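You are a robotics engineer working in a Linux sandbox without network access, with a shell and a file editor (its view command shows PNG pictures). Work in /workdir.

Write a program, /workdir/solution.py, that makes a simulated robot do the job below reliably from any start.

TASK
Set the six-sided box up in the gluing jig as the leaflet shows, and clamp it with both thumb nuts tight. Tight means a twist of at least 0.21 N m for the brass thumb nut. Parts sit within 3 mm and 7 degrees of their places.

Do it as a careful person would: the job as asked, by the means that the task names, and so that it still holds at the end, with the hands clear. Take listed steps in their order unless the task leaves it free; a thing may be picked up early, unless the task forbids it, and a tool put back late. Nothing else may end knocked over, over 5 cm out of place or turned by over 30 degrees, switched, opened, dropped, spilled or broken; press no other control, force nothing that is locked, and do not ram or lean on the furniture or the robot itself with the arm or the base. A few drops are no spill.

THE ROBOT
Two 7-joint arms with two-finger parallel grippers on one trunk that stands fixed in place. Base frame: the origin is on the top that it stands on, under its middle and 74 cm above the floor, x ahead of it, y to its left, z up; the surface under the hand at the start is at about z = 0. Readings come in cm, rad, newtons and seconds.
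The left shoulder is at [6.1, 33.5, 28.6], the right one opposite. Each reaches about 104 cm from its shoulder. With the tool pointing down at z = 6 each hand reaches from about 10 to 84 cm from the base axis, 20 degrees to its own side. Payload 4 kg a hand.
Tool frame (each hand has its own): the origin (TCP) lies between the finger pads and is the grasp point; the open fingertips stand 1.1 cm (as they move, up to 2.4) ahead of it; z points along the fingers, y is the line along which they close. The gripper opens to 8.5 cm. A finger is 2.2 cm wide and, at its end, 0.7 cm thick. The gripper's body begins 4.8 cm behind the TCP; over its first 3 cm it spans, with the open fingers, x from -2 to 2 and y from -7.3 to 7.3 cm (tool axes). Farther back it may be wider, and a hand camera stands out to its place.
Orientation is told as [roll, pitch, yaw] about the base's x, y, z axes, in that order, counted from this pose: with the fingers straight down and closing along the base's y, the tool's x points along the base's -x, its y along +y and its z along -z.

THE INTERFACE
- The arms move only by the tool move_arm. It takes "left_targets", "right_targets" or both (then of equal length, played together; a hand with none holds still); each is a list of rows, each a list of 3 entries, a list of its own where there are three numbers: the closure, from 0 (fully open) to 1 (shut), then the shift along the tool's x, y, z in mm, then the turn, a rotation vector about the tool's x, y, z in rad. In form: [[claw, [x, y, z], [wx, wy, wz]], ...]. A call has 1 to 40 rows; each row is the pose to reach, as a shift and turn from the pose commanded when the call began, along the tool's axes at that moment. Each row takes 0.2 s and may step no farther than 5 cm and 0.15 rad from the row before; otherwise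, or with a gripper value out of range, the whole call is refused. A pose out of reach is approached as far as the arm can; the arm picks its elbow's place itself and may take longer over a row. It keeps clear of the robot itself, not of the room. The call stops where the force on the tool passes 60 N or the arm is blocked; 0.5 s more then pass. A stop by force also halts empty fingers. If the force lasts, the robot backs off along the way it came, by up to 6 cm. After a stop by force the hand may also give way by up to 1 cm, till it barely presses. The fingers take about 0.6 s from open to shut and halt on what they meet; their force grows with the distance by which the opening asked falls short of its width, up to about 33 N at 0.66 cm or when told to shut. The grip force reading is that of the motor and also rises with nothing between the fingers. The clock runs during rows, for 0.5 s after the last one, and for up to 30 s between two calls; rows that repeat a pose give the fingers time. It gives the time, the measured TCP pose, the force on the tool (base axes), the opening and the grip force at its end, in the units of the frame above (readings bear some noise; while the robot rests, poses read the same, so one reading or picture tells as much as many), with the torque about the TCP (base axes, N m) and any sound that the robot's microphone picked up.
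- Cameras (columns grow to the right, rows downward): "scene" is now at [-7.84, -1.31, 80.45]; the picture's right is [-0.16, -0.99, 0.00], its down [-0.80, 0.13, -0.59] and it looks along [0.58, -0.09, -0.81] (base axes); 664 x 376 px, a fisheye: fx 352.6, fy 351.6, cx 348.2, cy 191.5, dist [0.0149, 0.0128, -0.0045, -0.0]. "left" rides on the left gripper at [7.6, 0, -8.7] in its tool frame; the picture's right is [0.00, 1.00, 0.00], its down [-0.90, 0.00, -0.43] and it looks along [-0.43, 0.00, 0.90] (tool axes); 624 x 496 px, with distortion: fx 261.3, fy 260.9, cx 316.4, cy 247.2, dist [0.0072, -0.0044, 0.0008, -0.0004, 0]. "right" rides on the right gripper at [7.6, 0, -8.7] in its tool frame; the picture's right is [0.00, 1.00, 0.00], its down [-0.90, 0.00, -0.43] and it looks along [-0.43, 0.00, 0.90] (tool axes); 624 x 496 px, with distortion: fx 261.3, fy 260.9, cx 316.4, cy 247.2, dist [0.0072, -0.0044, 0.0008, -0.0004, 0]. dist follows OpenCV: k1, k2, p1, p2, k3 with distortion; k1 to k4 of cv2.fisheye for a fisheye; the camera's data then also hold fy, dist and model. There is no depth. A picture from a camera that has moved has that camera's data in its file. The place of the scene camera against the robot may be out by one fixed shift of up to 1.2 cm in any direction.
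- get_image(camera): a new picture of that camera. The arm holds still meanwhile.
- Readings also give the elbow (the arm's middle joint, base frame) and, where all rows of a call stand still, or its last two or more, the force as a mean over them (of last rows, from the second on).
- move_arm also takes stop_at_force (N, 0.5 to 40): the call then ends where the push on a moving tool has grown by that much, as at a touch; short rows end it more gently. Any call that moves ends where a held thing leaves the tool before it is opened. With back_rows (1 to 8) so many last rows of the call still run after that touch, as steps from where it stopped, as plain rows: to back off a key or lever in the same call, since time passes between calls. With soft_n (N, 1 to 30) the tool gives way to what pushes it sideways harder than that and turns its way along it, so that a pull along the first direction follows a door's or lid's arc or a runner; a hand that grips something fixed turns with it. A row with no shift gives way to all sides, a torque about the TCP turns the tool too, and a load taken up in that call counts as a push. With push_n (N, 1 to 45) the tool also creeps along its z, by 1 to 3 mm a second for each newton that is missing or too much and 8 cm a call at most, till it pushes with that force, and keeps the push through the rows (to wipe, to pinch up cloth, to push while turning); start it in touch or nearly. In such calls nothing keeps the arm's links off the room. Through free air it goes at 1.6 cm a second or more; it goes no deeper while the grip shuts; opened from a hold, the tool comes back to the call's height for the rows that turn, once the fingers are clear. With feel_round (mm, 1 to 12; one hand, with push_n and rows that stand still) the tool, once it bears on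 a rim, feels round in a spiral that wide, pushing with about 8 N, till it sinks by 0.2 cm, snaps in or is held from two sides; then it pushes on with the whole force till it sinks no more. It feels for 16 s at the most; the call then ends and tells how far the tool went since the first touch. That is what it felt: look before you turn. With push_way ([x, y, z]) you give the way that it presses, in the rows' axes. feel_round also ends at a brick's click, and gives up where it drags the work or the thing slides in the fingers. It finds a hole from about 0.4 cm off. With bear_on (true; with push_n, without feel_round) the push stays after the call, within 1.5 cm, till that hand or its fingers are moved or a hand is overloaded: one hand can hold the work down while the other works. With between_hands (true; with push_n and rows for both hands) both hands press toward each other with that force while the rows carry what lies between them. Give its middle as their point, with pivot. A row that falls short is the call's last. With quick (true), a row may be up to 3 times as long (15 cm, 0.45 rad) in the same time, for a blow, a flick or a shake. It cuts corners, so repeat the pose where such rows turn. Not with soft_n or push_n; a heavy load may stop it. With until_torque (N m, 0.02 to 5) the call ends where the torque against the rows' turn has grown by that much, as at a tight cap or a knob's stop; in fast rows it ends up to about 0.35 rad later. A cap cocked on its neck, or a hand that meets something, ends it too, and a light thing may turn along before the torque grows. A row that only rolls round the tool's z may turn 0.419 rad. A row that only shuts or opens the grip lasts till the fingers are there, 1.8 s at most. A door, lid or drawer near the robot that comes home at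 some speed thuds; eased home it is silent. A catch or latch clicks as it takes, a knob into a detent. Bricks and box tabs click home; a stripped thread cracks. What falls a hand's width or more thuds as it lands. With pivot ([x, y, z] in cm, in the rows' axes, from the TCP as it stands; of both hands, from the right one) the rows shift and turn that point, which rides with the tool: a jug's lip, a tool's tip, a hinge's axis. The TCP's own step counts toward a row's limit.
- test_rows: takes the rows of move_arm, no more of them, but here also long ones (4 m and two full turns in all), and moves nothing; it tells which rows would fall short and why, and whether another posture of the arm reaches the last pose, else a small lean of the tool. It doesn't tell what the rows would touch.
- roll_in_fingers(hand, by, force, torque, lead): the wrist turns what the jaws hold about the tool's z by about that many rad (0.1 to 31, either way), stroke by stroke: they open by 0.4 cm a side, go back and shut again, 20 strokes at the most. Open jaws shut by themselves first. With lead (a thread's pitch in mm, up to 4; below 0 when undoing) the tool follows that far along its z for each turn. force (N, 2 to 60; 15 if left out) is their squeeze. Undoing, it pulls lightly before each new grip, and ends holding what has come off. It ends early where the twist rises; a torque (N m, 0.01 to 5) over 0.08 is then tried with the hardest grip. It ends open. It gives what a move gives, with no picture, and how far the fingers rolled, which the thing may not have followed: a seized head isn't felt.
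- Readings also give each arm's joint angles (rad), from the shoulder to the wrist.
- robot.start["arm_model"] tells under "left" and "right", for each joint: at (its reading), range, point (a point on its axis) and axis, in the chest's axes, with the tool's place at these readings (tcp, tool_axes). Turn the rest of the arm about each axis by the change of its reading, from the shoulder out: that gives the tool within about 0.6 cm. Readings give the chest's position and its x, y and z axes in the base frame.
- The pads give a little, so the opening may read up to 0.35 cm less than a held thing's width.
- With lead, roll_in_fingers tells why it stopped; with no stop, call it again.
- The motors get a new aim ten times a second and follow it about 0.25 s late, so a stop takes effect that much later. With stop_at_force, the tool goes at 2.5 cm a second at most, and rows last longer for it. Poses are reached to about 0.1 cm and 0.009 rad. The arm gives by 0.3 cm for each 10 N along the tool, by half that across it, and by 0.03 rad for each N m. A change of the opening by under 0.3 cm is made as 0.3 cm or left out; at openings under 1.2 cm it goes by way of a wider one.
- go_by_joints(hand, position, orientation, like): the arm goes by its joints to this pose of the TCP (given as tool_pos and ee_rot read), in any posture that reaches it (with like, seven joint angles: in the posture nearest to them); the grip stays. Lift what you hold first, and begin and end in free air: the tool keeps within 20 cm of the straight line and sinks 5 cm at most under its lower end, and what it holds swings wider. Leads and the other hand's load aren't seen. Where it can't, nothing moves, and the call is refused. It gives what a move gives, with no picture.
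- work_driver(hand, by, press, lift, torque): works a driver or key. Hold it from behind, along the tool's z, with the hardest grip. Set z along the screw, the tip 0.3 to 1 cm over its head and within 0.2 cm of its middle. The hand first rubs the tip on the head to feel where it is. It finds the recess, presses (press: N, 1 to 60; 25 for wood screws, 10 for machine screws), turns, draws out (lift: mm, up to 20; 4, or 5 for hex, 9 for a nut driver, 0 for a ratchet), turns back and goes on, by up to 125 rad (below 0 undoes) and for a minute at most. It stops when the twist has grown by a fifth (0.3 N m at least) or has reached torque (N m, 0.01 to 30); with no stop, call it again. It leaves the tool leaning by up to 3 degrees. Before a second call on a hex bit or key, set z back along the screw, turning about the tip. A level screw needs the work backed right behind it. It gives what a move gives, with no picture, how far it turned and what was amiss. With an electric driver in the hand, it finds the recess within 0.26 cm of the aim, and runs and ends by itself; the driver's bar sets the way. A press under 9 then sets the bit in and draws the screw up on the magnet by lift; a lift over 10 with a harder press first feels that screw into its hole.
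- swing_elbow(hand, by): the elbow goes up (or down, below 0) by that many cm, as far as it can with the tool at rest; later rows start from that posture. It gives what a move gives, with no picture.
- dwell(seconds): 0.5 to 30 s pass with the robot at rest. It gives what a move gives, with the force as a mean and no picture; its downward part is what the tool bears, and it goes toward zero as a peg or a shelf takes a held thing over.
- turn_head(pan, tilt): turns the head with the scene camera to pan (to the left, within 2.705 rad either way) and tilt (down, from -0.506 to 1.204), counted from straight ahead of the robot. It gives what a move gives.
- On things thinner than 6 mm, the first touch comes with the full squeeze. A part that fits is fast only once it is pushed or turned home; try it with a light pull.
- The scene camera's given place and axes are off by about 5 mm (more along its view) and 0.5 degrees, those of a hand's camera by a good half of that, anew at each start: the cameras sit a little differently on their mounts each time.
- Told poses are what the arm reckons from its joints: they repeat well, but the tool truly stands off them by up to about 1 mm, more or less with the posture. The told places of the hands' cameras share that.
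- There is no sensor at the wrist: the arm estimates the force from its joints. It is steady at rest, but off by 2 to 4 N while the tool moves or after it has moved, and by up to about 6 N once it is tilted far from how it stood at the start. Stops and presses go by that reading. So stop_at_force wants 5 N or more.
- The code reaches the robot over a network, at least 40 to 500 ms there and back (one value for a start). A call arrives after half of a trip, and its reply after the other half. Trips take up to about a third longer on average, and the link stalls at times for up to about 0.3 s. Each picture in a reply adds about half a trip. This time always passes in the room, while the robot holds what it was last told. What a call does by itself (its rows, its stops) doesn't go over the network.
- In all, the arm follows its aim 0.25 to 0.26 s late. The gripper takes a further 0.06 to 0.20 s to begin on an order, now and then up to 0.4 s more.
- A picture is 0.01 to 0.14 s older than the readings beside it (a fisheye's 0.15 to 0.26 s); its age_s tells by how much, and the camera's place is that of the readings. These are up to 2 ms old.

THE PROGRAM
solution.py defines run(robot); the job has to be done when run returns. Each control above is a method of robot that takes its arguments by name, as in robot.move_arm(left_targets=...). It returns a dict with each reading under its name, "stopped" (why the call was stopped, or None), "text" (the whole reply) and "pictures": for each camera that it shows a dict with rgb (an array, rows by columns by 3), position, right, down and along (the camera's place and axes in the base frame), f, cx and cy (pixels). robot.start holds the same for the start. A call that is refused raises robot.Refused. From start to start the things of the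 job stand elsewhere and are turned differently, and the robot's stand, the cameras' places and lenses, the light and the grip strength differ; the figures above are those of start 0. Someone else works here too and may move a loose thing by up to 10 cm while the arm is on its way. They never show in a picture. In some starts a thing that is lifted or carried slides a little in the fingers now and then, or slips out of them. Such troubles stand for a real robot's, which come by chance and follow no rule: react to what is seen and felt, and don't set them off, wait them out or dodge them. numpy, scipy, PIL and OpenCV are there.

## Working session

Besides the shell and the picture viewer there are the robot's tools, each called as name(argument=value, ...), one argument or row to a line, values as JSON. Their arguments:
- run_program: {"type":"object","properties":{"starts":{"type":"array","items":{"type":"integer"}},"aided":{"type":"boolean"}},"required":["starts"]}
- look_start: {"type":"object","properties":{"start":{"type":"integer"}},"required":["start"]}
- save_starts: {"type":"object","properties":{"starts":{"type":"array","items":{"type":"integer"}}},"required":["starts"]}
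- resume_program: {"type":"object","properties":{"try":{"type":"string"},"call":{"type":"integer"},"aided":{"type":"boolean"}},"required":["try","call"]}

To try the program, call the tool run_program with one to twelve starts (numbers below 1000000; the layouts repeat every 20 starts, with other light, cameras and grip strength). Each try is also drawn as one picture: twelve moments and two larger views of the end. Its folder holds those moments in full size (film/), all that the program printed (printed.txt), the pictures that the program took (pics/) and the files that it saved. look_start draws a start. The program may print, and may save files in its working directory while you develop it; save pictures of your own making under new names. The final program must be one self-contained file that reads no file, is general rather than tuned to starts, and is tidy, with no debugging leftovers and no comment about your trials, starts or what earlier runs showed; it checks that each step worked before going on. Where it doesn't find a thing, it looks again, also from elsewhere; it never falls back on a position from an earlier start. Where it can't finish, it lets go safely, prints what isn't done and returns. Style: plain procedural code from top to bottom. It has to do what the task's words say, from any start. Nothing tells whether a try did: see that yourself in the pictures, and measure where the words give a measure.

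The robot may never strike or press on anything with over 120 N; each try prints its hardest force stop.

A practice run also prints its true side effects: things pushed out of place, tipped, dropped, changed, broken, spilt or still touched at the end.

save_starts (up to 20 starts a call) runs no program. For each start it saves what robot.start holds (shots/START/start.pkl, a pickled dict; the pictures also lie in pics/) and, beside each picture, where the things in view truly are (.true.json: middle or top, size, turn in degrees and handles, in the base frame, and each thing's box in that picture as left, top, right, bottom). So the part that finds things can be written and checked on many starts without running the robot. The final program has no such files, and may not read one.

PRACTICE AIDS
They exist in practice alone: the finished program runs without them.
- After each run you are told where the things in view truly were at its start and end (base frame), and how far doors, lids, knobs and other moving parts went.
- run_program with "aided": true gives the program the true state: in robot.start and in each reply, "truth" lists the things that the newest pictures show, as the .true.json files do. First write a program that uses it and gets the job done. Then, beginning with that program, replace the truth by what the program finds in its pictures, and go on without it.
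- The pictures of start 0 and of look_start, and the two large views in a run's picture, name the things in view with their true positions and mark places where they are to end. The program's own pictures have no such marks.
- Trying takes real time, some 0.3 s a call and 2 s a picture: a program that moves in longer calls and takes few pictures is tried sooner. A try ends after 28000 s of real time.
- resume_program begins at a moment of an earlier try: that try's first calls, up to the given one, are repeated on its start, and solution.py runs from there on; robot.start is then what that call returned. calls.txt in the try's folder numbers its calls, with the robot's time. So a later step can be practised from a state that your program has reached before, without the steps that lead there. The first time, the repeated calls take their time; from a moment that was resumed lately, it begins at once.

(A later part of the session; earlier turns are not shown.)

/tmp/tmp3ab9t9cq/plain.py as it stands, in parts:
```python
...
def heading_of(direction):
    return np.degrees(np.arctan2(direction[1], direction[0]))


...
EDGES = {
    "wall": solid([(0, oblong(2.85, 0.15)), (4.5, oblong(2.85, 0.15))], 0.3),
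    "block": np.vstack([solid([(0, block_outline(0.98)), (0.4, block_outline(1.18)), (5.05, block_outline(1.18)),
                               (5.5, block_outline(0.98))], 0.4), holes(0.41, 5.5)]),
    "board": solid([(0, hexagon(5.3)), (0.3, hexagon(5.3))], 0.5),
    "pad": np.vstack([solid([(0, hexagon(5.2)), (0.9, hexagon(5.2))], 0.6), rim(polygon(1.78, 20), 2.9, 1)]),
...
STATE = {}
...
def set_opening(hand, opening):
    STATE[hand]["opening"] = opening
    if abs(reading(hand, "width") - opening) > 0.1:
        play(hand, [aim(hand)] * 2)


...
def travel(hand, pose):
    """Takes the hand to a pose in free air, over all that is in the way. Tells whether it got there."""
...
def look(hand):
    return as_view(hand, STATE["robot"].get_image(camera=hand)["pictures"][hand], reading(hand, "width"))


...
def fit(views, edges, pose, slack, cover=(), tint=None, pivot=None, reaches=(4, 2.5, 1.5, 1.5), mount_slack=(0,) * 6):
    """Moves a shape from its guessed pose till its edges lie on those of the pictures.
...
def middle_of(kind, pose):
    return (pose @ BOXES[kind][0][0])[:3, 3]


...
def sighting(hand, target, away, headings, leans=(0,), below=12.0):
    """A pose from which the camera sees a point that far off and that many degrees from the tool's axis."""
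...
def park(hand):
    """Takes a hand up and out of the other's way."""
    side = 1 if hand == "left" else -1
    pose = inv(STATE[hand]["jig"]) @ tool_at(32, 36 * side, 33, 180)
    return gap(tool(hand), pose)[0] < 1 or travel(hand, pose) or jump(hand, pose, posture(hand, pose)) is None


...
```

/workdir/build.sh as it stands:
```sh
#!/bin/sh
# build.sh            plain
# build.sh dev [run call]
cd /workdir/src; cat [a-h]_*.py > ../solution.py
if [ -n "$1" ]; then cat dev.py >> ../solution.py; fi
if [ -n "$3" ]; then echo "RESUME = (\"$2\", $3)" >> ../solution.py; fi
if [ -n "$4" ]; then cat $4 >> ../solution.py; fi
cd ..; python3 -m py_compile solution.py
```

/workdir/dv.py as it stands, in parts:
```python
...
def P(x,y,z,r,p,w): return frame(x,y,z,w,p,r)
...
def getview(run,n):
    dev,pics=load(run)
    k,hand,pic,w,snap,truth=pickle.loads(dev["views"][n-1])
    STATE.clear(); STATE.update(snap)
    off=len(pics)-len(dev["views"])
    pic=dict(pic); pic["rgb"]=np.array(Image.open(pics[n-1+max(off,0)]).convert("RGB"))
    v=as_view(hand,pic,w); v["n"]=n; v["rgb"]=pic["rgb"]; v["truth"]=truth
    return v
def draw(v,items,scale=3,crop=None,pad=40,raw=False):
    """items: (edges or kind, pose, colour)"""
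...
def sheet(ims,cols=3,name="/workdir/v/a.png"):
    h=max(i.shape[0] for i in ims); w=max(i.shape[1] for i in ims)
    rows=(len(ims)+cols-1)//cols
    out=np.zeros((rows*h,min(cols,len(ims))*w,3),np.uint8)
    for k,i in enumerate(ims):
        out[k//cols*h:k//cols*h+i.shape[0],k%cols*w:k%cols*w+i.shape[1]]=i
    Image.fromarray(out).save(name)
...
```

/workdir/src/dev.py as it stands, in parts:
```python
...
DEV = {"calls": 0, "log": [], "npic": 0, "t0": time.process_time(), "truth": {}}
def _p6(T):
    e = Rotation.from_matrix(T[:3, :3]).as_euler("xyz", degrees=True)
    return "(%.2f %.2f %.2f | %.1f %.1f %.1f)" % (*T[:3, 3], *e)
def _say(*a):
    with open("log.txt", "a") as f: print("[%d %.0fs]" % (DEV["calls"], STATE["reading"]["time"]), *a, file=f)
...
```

View /workdir/v/a.png

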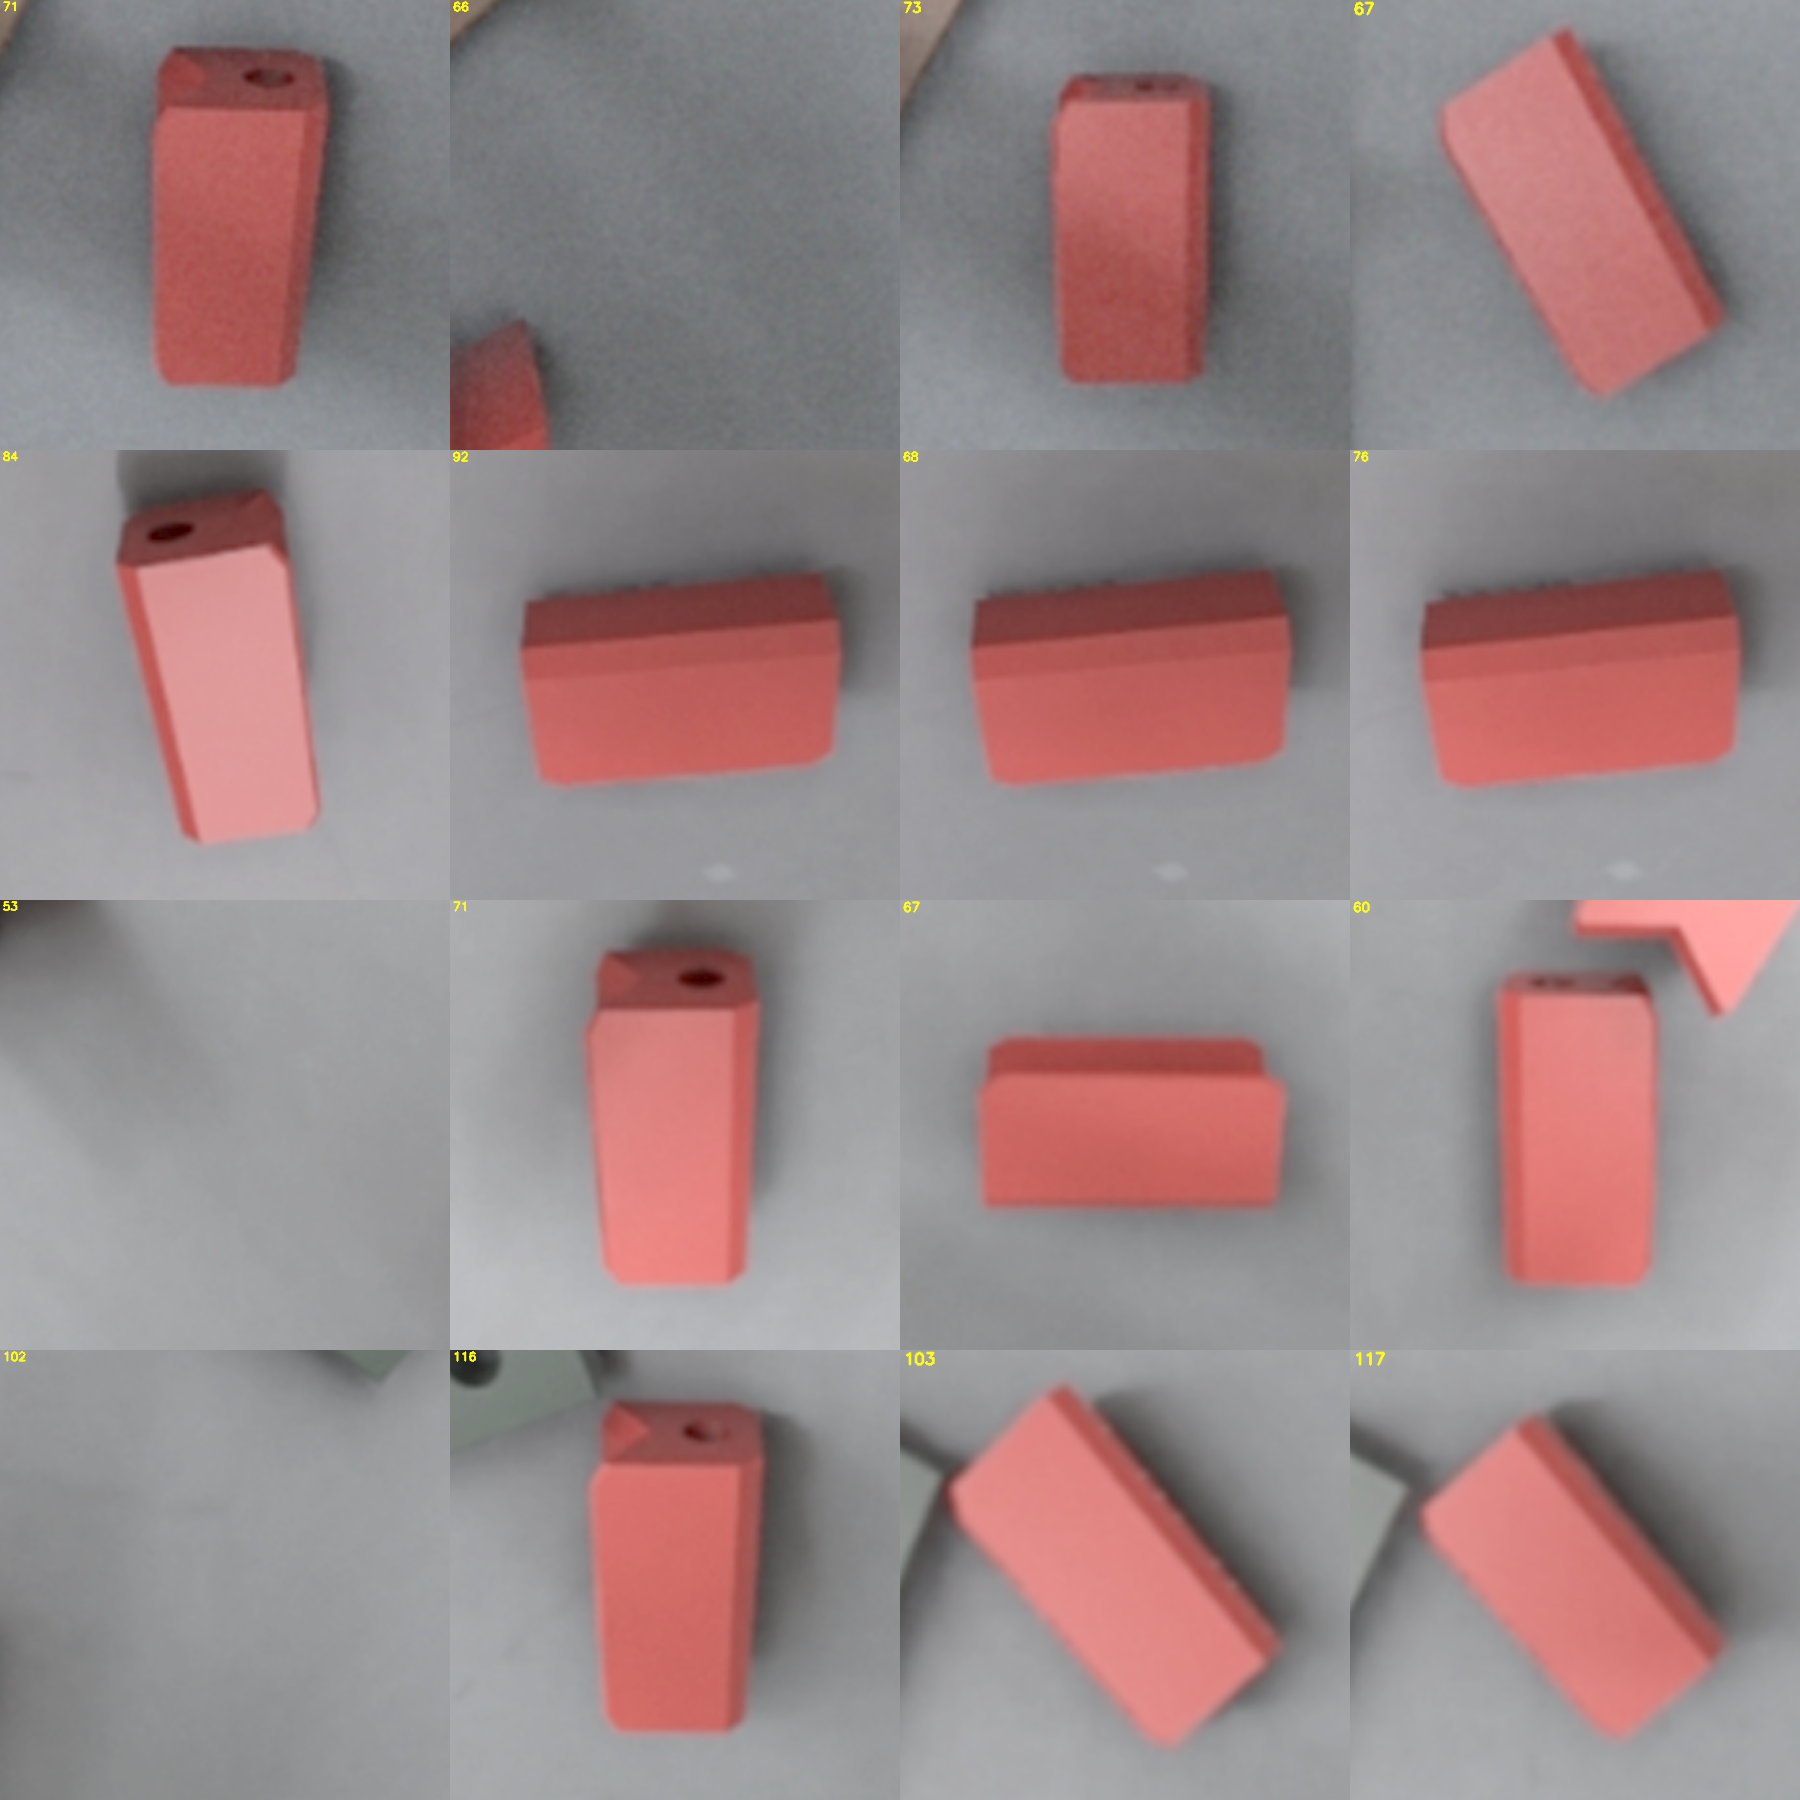

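```bash
cd /workdir && grep -m3 "MARK" runs/016_start45/log.txt; python3 - <<'E'
from dv import *
v=getview("runs/016_start45",71)
print([t for t in v["truth"] if "block" in t["name"] and t["tilt"]>20])
E
cat > e1.py <<'E'
def work():
    park("left"); set_opening("right", 8.5)
    n = 0
    for part in STATE["loose"]["block"]:
        for turn in (90, -90, 0):
            pose = sighting("right", middle_of("block", part), 14, [heading_of(part[:, 0]) + turn], (-50, -45, -40), 22)
            if n < 9 and travel("right", pose):
                look("right"); n += 1; _say("view", DEV["npic"], turn, _p6(part))
    return "x"
E
n=$(grep -m1 "MARK" runs/016_start45/log.txt | sed 's/\[//; s/ .*//'); ./build.sh dev 016_start45 $n ../e1.py; echo $n
```

```text
[47 133s] MARK set_part wall 0
[117 282s] MARK set_part wall 1
[149 355s] MARK set_part wall 2
[{'name': 'red corner block', 'centre': [36.8, -8.4, 1.3], 'size': [2.8, 2.6, 5.5], 'yaw': -59.0, 'tilt': 90, 'foot_top_z': [0.0, 2.6]}]
47
```

resume_program(
  try="016_start45",
  call=47,
)

```text
start 45: the program ran to its end; ended at 177 s after 13 calls; force stops 0; side effects: none; picture: runs/017_start45/film.png
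truly, at the start (base frame, cm): small wall board middle [31.0, 28.5, 2.9], turned -90.0 degrees; small wall board middle [34.6, 28.5, 2.9], turned -90.0 degrees; small wall board middle [38.2, 28.5, 2.9], turned -90.0 degrees; small wall board middle [41.8, 28.5, 2.9], turned -90.0 degrees; small wall board middle [45.4, 28.5, 2.9], turned -90.0 degrees; small wall board middle [49.0, 28.5, 2.9], turned -90.0 degrees; red corner block middle [40.8, -5.4, 2.8], turned 72.0 degrees; red corner block middle [31.6, -8.7, 2.8], turned -128.0 degrees; red corner block middle [24.1, 10.4, 2.8], turned -1.0 degrees; red corner block middle [44.2, -11.9, 2.8], turned -173.0 degrees; red corner block middle [38.4, -14.3, 2.8], turned -132.0 degrees; red corner block middle [46.4, -21.0, 2.8], turned 90.0 degrees; six-sided bottom board middle [33.0, 42.5, 5.9], turned 180.0 degrees; pressing pad middle [50.5, 42.4, 1.5], turned -110.0 degrees; green clamp bar middle [63.5, -20.8, 0.7], turned 141.0 degrees; brass thumb nut middle [11.9, -19.5, 0.9], turned -53.0 degrees
truly, at the end (base frame, cm): small wall board middle [31.0, 28.5, 2.9], turned -90.0 degrees; small wall board middle [34.6, 28.5, 2.9], turned -90.0 degrees; small wall board middle [38.2, 28.5, 2.9], turned -90.0 degrees; small wall board middle [41.8, 28.5, 2.9], turned -90.0 degrees; small wall board middle [45.4, 28.5, 2.9], turned -90.0 degrees; small wall board middle [49.0, 28.5, 2.9], turned -90.0 degrees; red corner block middle [40.8, -5.4, 2.8], turned 72.0 degrees; red corner block middle [31.6, -8.7, 2.8], turned -128.0 degrees; red corner block middle [24.1, 10.4, 2.8], turned -1.0 degrees; red corner block middle [44.2, -11.9, 2.8], turned -173.0 degrees; red corner block middle [38.4,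 -14.3, 2.8], turned -132.0 degrees; red corner block middle [46.4, -21.0, 2.8], turned 90.0 degrees; six-sided bottom board middle [33.0, 42.5, 5.9], turned 180.0 degrees; pressing pad middle [50.5, 42.4, 1.5], turned -110.0 degrees; green clamp bar middle [63.5, -20.8, 0.7], turned 141.0 degrees; brass thumb nut middle [11.9, -19.5, 0.9], turned -53.0 degrees
Not done: x and the steps after it.
```

```bash
cd /workdir && grep view runs/017_start45/log.txt; cat > x.py <<'E'
from dv import *
import re
ims=[]
for m in re.finditer(r"view (\d+) (\S+) \((.*)\)",open("runs/017_start45/log.txt").read()):
    v=getview("runs/017_start45",int(m[1])); part=P(*[float(x) for x in m[3].replace("|","").split()])
    pose,sup,_=fit([v],EDGES["block"],part,(.4,.4,.3,1,1,5),reaches=(8,4,2,1.5))
    im=draw(v,[("block",pose,G)],scale=5,pad=12); ims.append((255*(im/255.)**0.6).astype(np.uint8))
sheet(ims,4)
E
python3 x.py
```

```text
[50 142s] view 1 0 (9.41 -29.48 -0.00 | 0.0 0.1 89.3)
[53 153s] view 2 90 (1.12 -23.74 -0.00 | -0.0 0.0 -131.8)
[55 159s] view 3 0 (1.12 -23.74 -0.00 | -0.0 0.0 -131.8)
[57 164s] view 4 90 (-5.65 -18.13 -0.00 | -0.0 0.1 -128.6)
[59 173s] view 5 -90 (-5.65 -18.13 -0.00 | -0.0 0.1 -128.6)
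```

View /workdir/v/a.png

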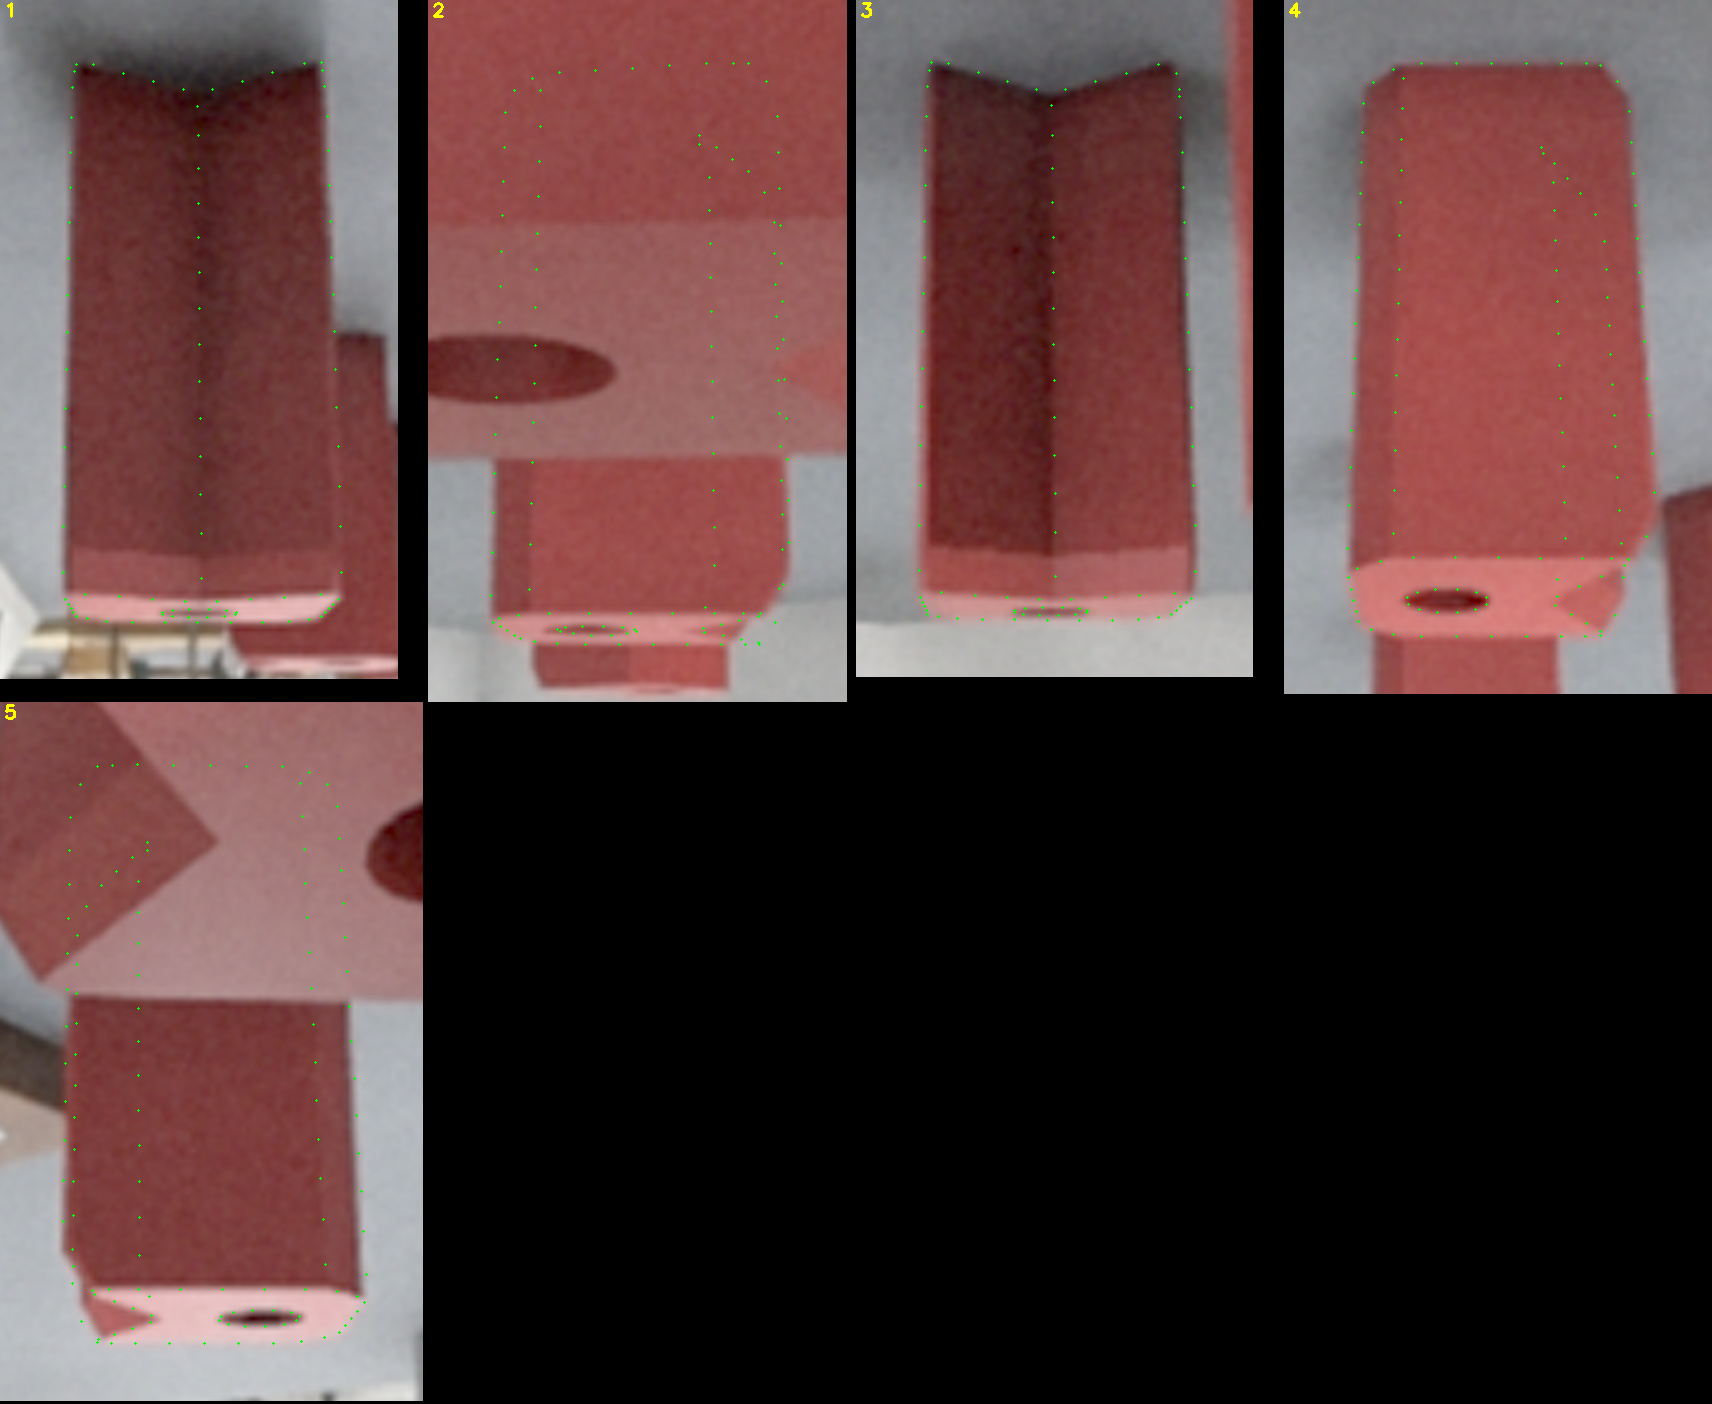

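```bash
cd /workdir && grep -E "roll_in|tighten|check_seat nut" runs/016_start42/log.txt | cut -c1-260; grep -E "roll_in" runs/016_start46/log.txt | cut -c1-220 | head -12
```

```text
[433 1095s] MARK tighten 0
[438 1117s] check_seat nut True pic 81 support 0.96 at (-0.02 -9.81 10.91 | 0.2 0.6 0.0) off (-0.02 -0.01 -0.09 | 0.2 0.6 0.0)
[441 1174s] roll_in_fingers right (-0.06 -9.81 13.33 | -180.0 0.1 -172.0) [0.2, 1.4, -0.4] [0.06, 0.04, 0.04] 4.44  ['fingers rolled: 13.998', 'strokes: 5']
[448 1192s] check_seat nut True pic 82 support 0.94 at (0.03 -9.80 10.66 | 0.4 -0.4 -0.0) off (0.03 0.00 -0.25 | 0.4 -0.4 -0.0)
[451 1250s] roll_in_fingers right (-0.04 -9.82 12.97 | 179.7 0.1 -172.4) [-0.6, 2.1, -1.2] [-0.06, -0.12, -0.08] 4.44  ['fingers rolled: 13.998', 'strokes: 5']
[458 1268s] check_seat nut True pic 83 support 0.92 at (0.01 -9.85 10.27 | -0.4 -0.5 0.0) off (0.01 -0.05 -0.38 | -0.4 -0.5 0.0)
[461 1305s] roll_in_fingers right (0.01 -9.82 12.80 | -179.9 -0.0 -5.9) [-0.3, 1.2, -0.5] [0.04, -0.04, -0.11] 4.35 the twist at the wrist rose to the torque asked for ['fingers rolled: 5.76', 'strokes: 4', 'stopped: the twist at the wrist rose to the torque a
[462 1317s] roll_in_fingers right (-0.00 -9.82 12.79 | -179.9 -0.0 -6.8) [-1.7, 1.8, 0.6] [0.03, -0.19, -0.03] 4.17 the twist at the wrist rose to the torque asked for ['fingers rolled: 0.017', 'strokes: 2', 'stopped: the twist at the wrist rose to the torque 
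[468 1326s] check_seat nut True pic 84 support 0.98 at (0.01 -9.86 10.18 | -0.0 -0.2 0.0) off (0.01 -0.06 -0.09 | -0.0 -0.2 0.0)
[468 1326s] tighten True
[468 1326s] MARK tighten 1
[470 1330s] check_seat nut True pic 85 support 0.92 at (-0.00 9.84 11.03 | 0.4 -0.4 -0.0) off (-0.00 0.04 0.03 | 0.4 -0.4 -0.0)
[473 1386s] roll_in_fingers right (0.07 9.77 13.42 | 179.3 0.3 -142.5) [-1.0, 1.0, 0.2] [0.18, -0.05, -0.08] 4.2  ['fingers rolled: 13.998', 'strokes: 5']
[479 1402s] check_seat nut True pic 86 support 0.98 at (0.01 9.83 10.73 | 0.4 -0.0 -0.0) off (0.01 0.03 -0.30 | 0.4 -0.0 -0.0)
[482 1458s] roll_in_fingers right (0.05 9.75 13.19 | 179.3 0.1 -142.2) [-0.2, 1.3, 0.2] [0.04, -0.16, -0.11] 4.28  ['fingers rolled: 13.998', 'strokes: 5']
[488 1474s] check_seat nut True pic 87 support 0.94 at (0.01 9.82 10.45 | 0.2 -0.5 -0.0) off (0.01 0.02 -0.28 | 0.2 -0.5 -0.0)
[491 1508s] roll_in_fingers right (0.05 9.79 13.13 | 179.9 -0.0 -1.6) [-1.5, 0.5, -1.9] [0.15, -0.04, -0.11] 4.28 the twist at the wrist rose to the torque asked for ['fingers rolled: 4.939', 'strokes: 4', 'stopped: the twist at the wrist rose to the torque as
[492 1520s] roll_in_fingers right (0.06 9.79 13.11 | 180.0 0.1 -3.3) [-1.1, 1.9, -1.8] [-0.06, -0.22, -0.15] 4.2 the twist at the wrist rose to the torque asked for ['fingers rolled: 0.017', 'strokes: 2', 'stopped: the twist at the wrist rose to the torque ask
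[497 1530s] check_seat nut True pic 88 support 0.86 at (0.02 9.83 10.36 | 0.4 -0.4 -0.0) off (0.02 0.03 -0.09 | 0.4 -0.4 -0.0)
[497 1530s] tighten True
[497 1530s] MARK tighten 0
[499 1533s] check_seat nut True pic 89 support 0.98 at (-0.01 -9.81 10.23 | 0.3 -0.0 -0.0) off (-0.01 -0.01 0.05 | 0.3 -0.0 -0.0)
[502 1550s] roll_in_fingers right (0.01 -9.80 12.95 | -179.8 -0.1 78.9) [-0.6, 1.1, -1.7] [-0.03, -0.16, -0.17] 4.28 the twist at the wrist rose to the torque asked for ['fingers rolled: 0.192', 'strokes: 2', 'stopped: the twist at the wrist rose to the torque
[503 1562s] roll_in_fingers right (0.01 -9.78 12.94 | -179.8 0.0 75.2) [0.1, 0.0, 0.2] [0.27, 0.1, -0.17] 4.17 the twist at the wrist rose to the torque asked for ['fingers rolled: 0.035', 'strokes: 2', 'stopped: the twist at the wrist rose to the torque asked
[509 1570s] check_seat nut True pic 90 support 0.98 at (-0.01 -9.84 10.18 | -0.1 0.1 -0.0) off (-0.01 -0.04 -0.04 | -0.1 0.1 -0.0)
[509 1570s] tighten True
[464 1099s] roll_in_fingers right (-0.06 -9.79 13.32 | -180.0 0.4 -142.2) [1.4, -0.6, 0.2] [0.07, 0.12, 0.21] 4.45  ['fingers rolled: 13.998', 'strokes: 5']
[474 1170s] roll_in_fingers right (0.01 -9.76 13.03 | -180.0 0.6 -142.0) [0.1, -0.2, 1.2] [0.04, -0.01, 0.16] 4.42  ['fingers rolled: 13.998', 'strokes: 5']
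[484 1229s] roll_in_fingers right (0.02 -9.87 12.84 | -179.8 0.3 -64.3) [0.2, -0.9, -0.1] [0.13, -0.06, 0.08] 4.42 the twist at the wrist rose to the torque asked for ['fingers rolled: 6.074', 'strokes: 5', 'stopped: the
[485 1239s] roll_in_fingers right (0.02 -9.88 12.83 | -179.8 0.4 -65.2) [0.6, -1.5, 0.6] [0.29, -0.11, 0.07] 4.19 the twist at the wrist rose to the torque asked for ['fingers rolled: 0.017', 'strokes: 2', 'stopped: the 
[496 1320s] roll_in_fingers right (-0.00 9.79 13.31 | 179.7 0.6 37.6) [0.4, -0.3, 1.2] [0.08, -0.03, 0.09] 4.48  ['fingers rolled: 13.998', 'strokes: 6']
[505 1395s] roll_in_fingers right (0.01 9.81 13.14 | 179.4 0.2 38.2) [0.0, -1.1, 2.0] [0.25, -0.13, 0.12] 4.42  ['fingers rolled: 13.998', 'strokes: 6']
[514 1438s] roll_in_fingers right (0.09 9.82 13.07 | 179.9 0.2 23.6) [-0.1, 0.7, 1.3] [-0.09, -0.13, 0.14] 4.42 the twist at the wrist rose to the torque asked for ['fingers rolled: 5.777', 'strokes: 4', 'stopped: the tw
[515 1450s] roll_in_fingers right (0.11 9.83 13.06 | -180.0 0.2 21.6) [-0.1, -1.5, 1.4] [0.25, -0.14, 0.06] 4.19 the twist at the wrist rose to the torque asked for ['fingers rolled: 0.017', 'strokes: 2', 'stopped: the t
[526 1479s] roll_in_fingers right (-0.00 -9.80 12.91 | -179.9 -0.3 111.6) [-0.8, -0.7, 2.6] [0.06, -0.1, 0.2] 4.29 the twist at the wrist rose to the torque asked for ['fingers rolled: 0.035', 'strokes: 2', 'stopped: the
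[527 1491s] roll_in_fingers right (-0.01 -9.79 12.86 | -179.9 -0.3 109.6) [-0.8, -1.8, 1.9] [0.34, -0.18, 0.14] 4.19 the twist at the wrist rose to the torque asked for ['fingers rolled: 0.017', 'strokes: 2', 'stopped: t
```

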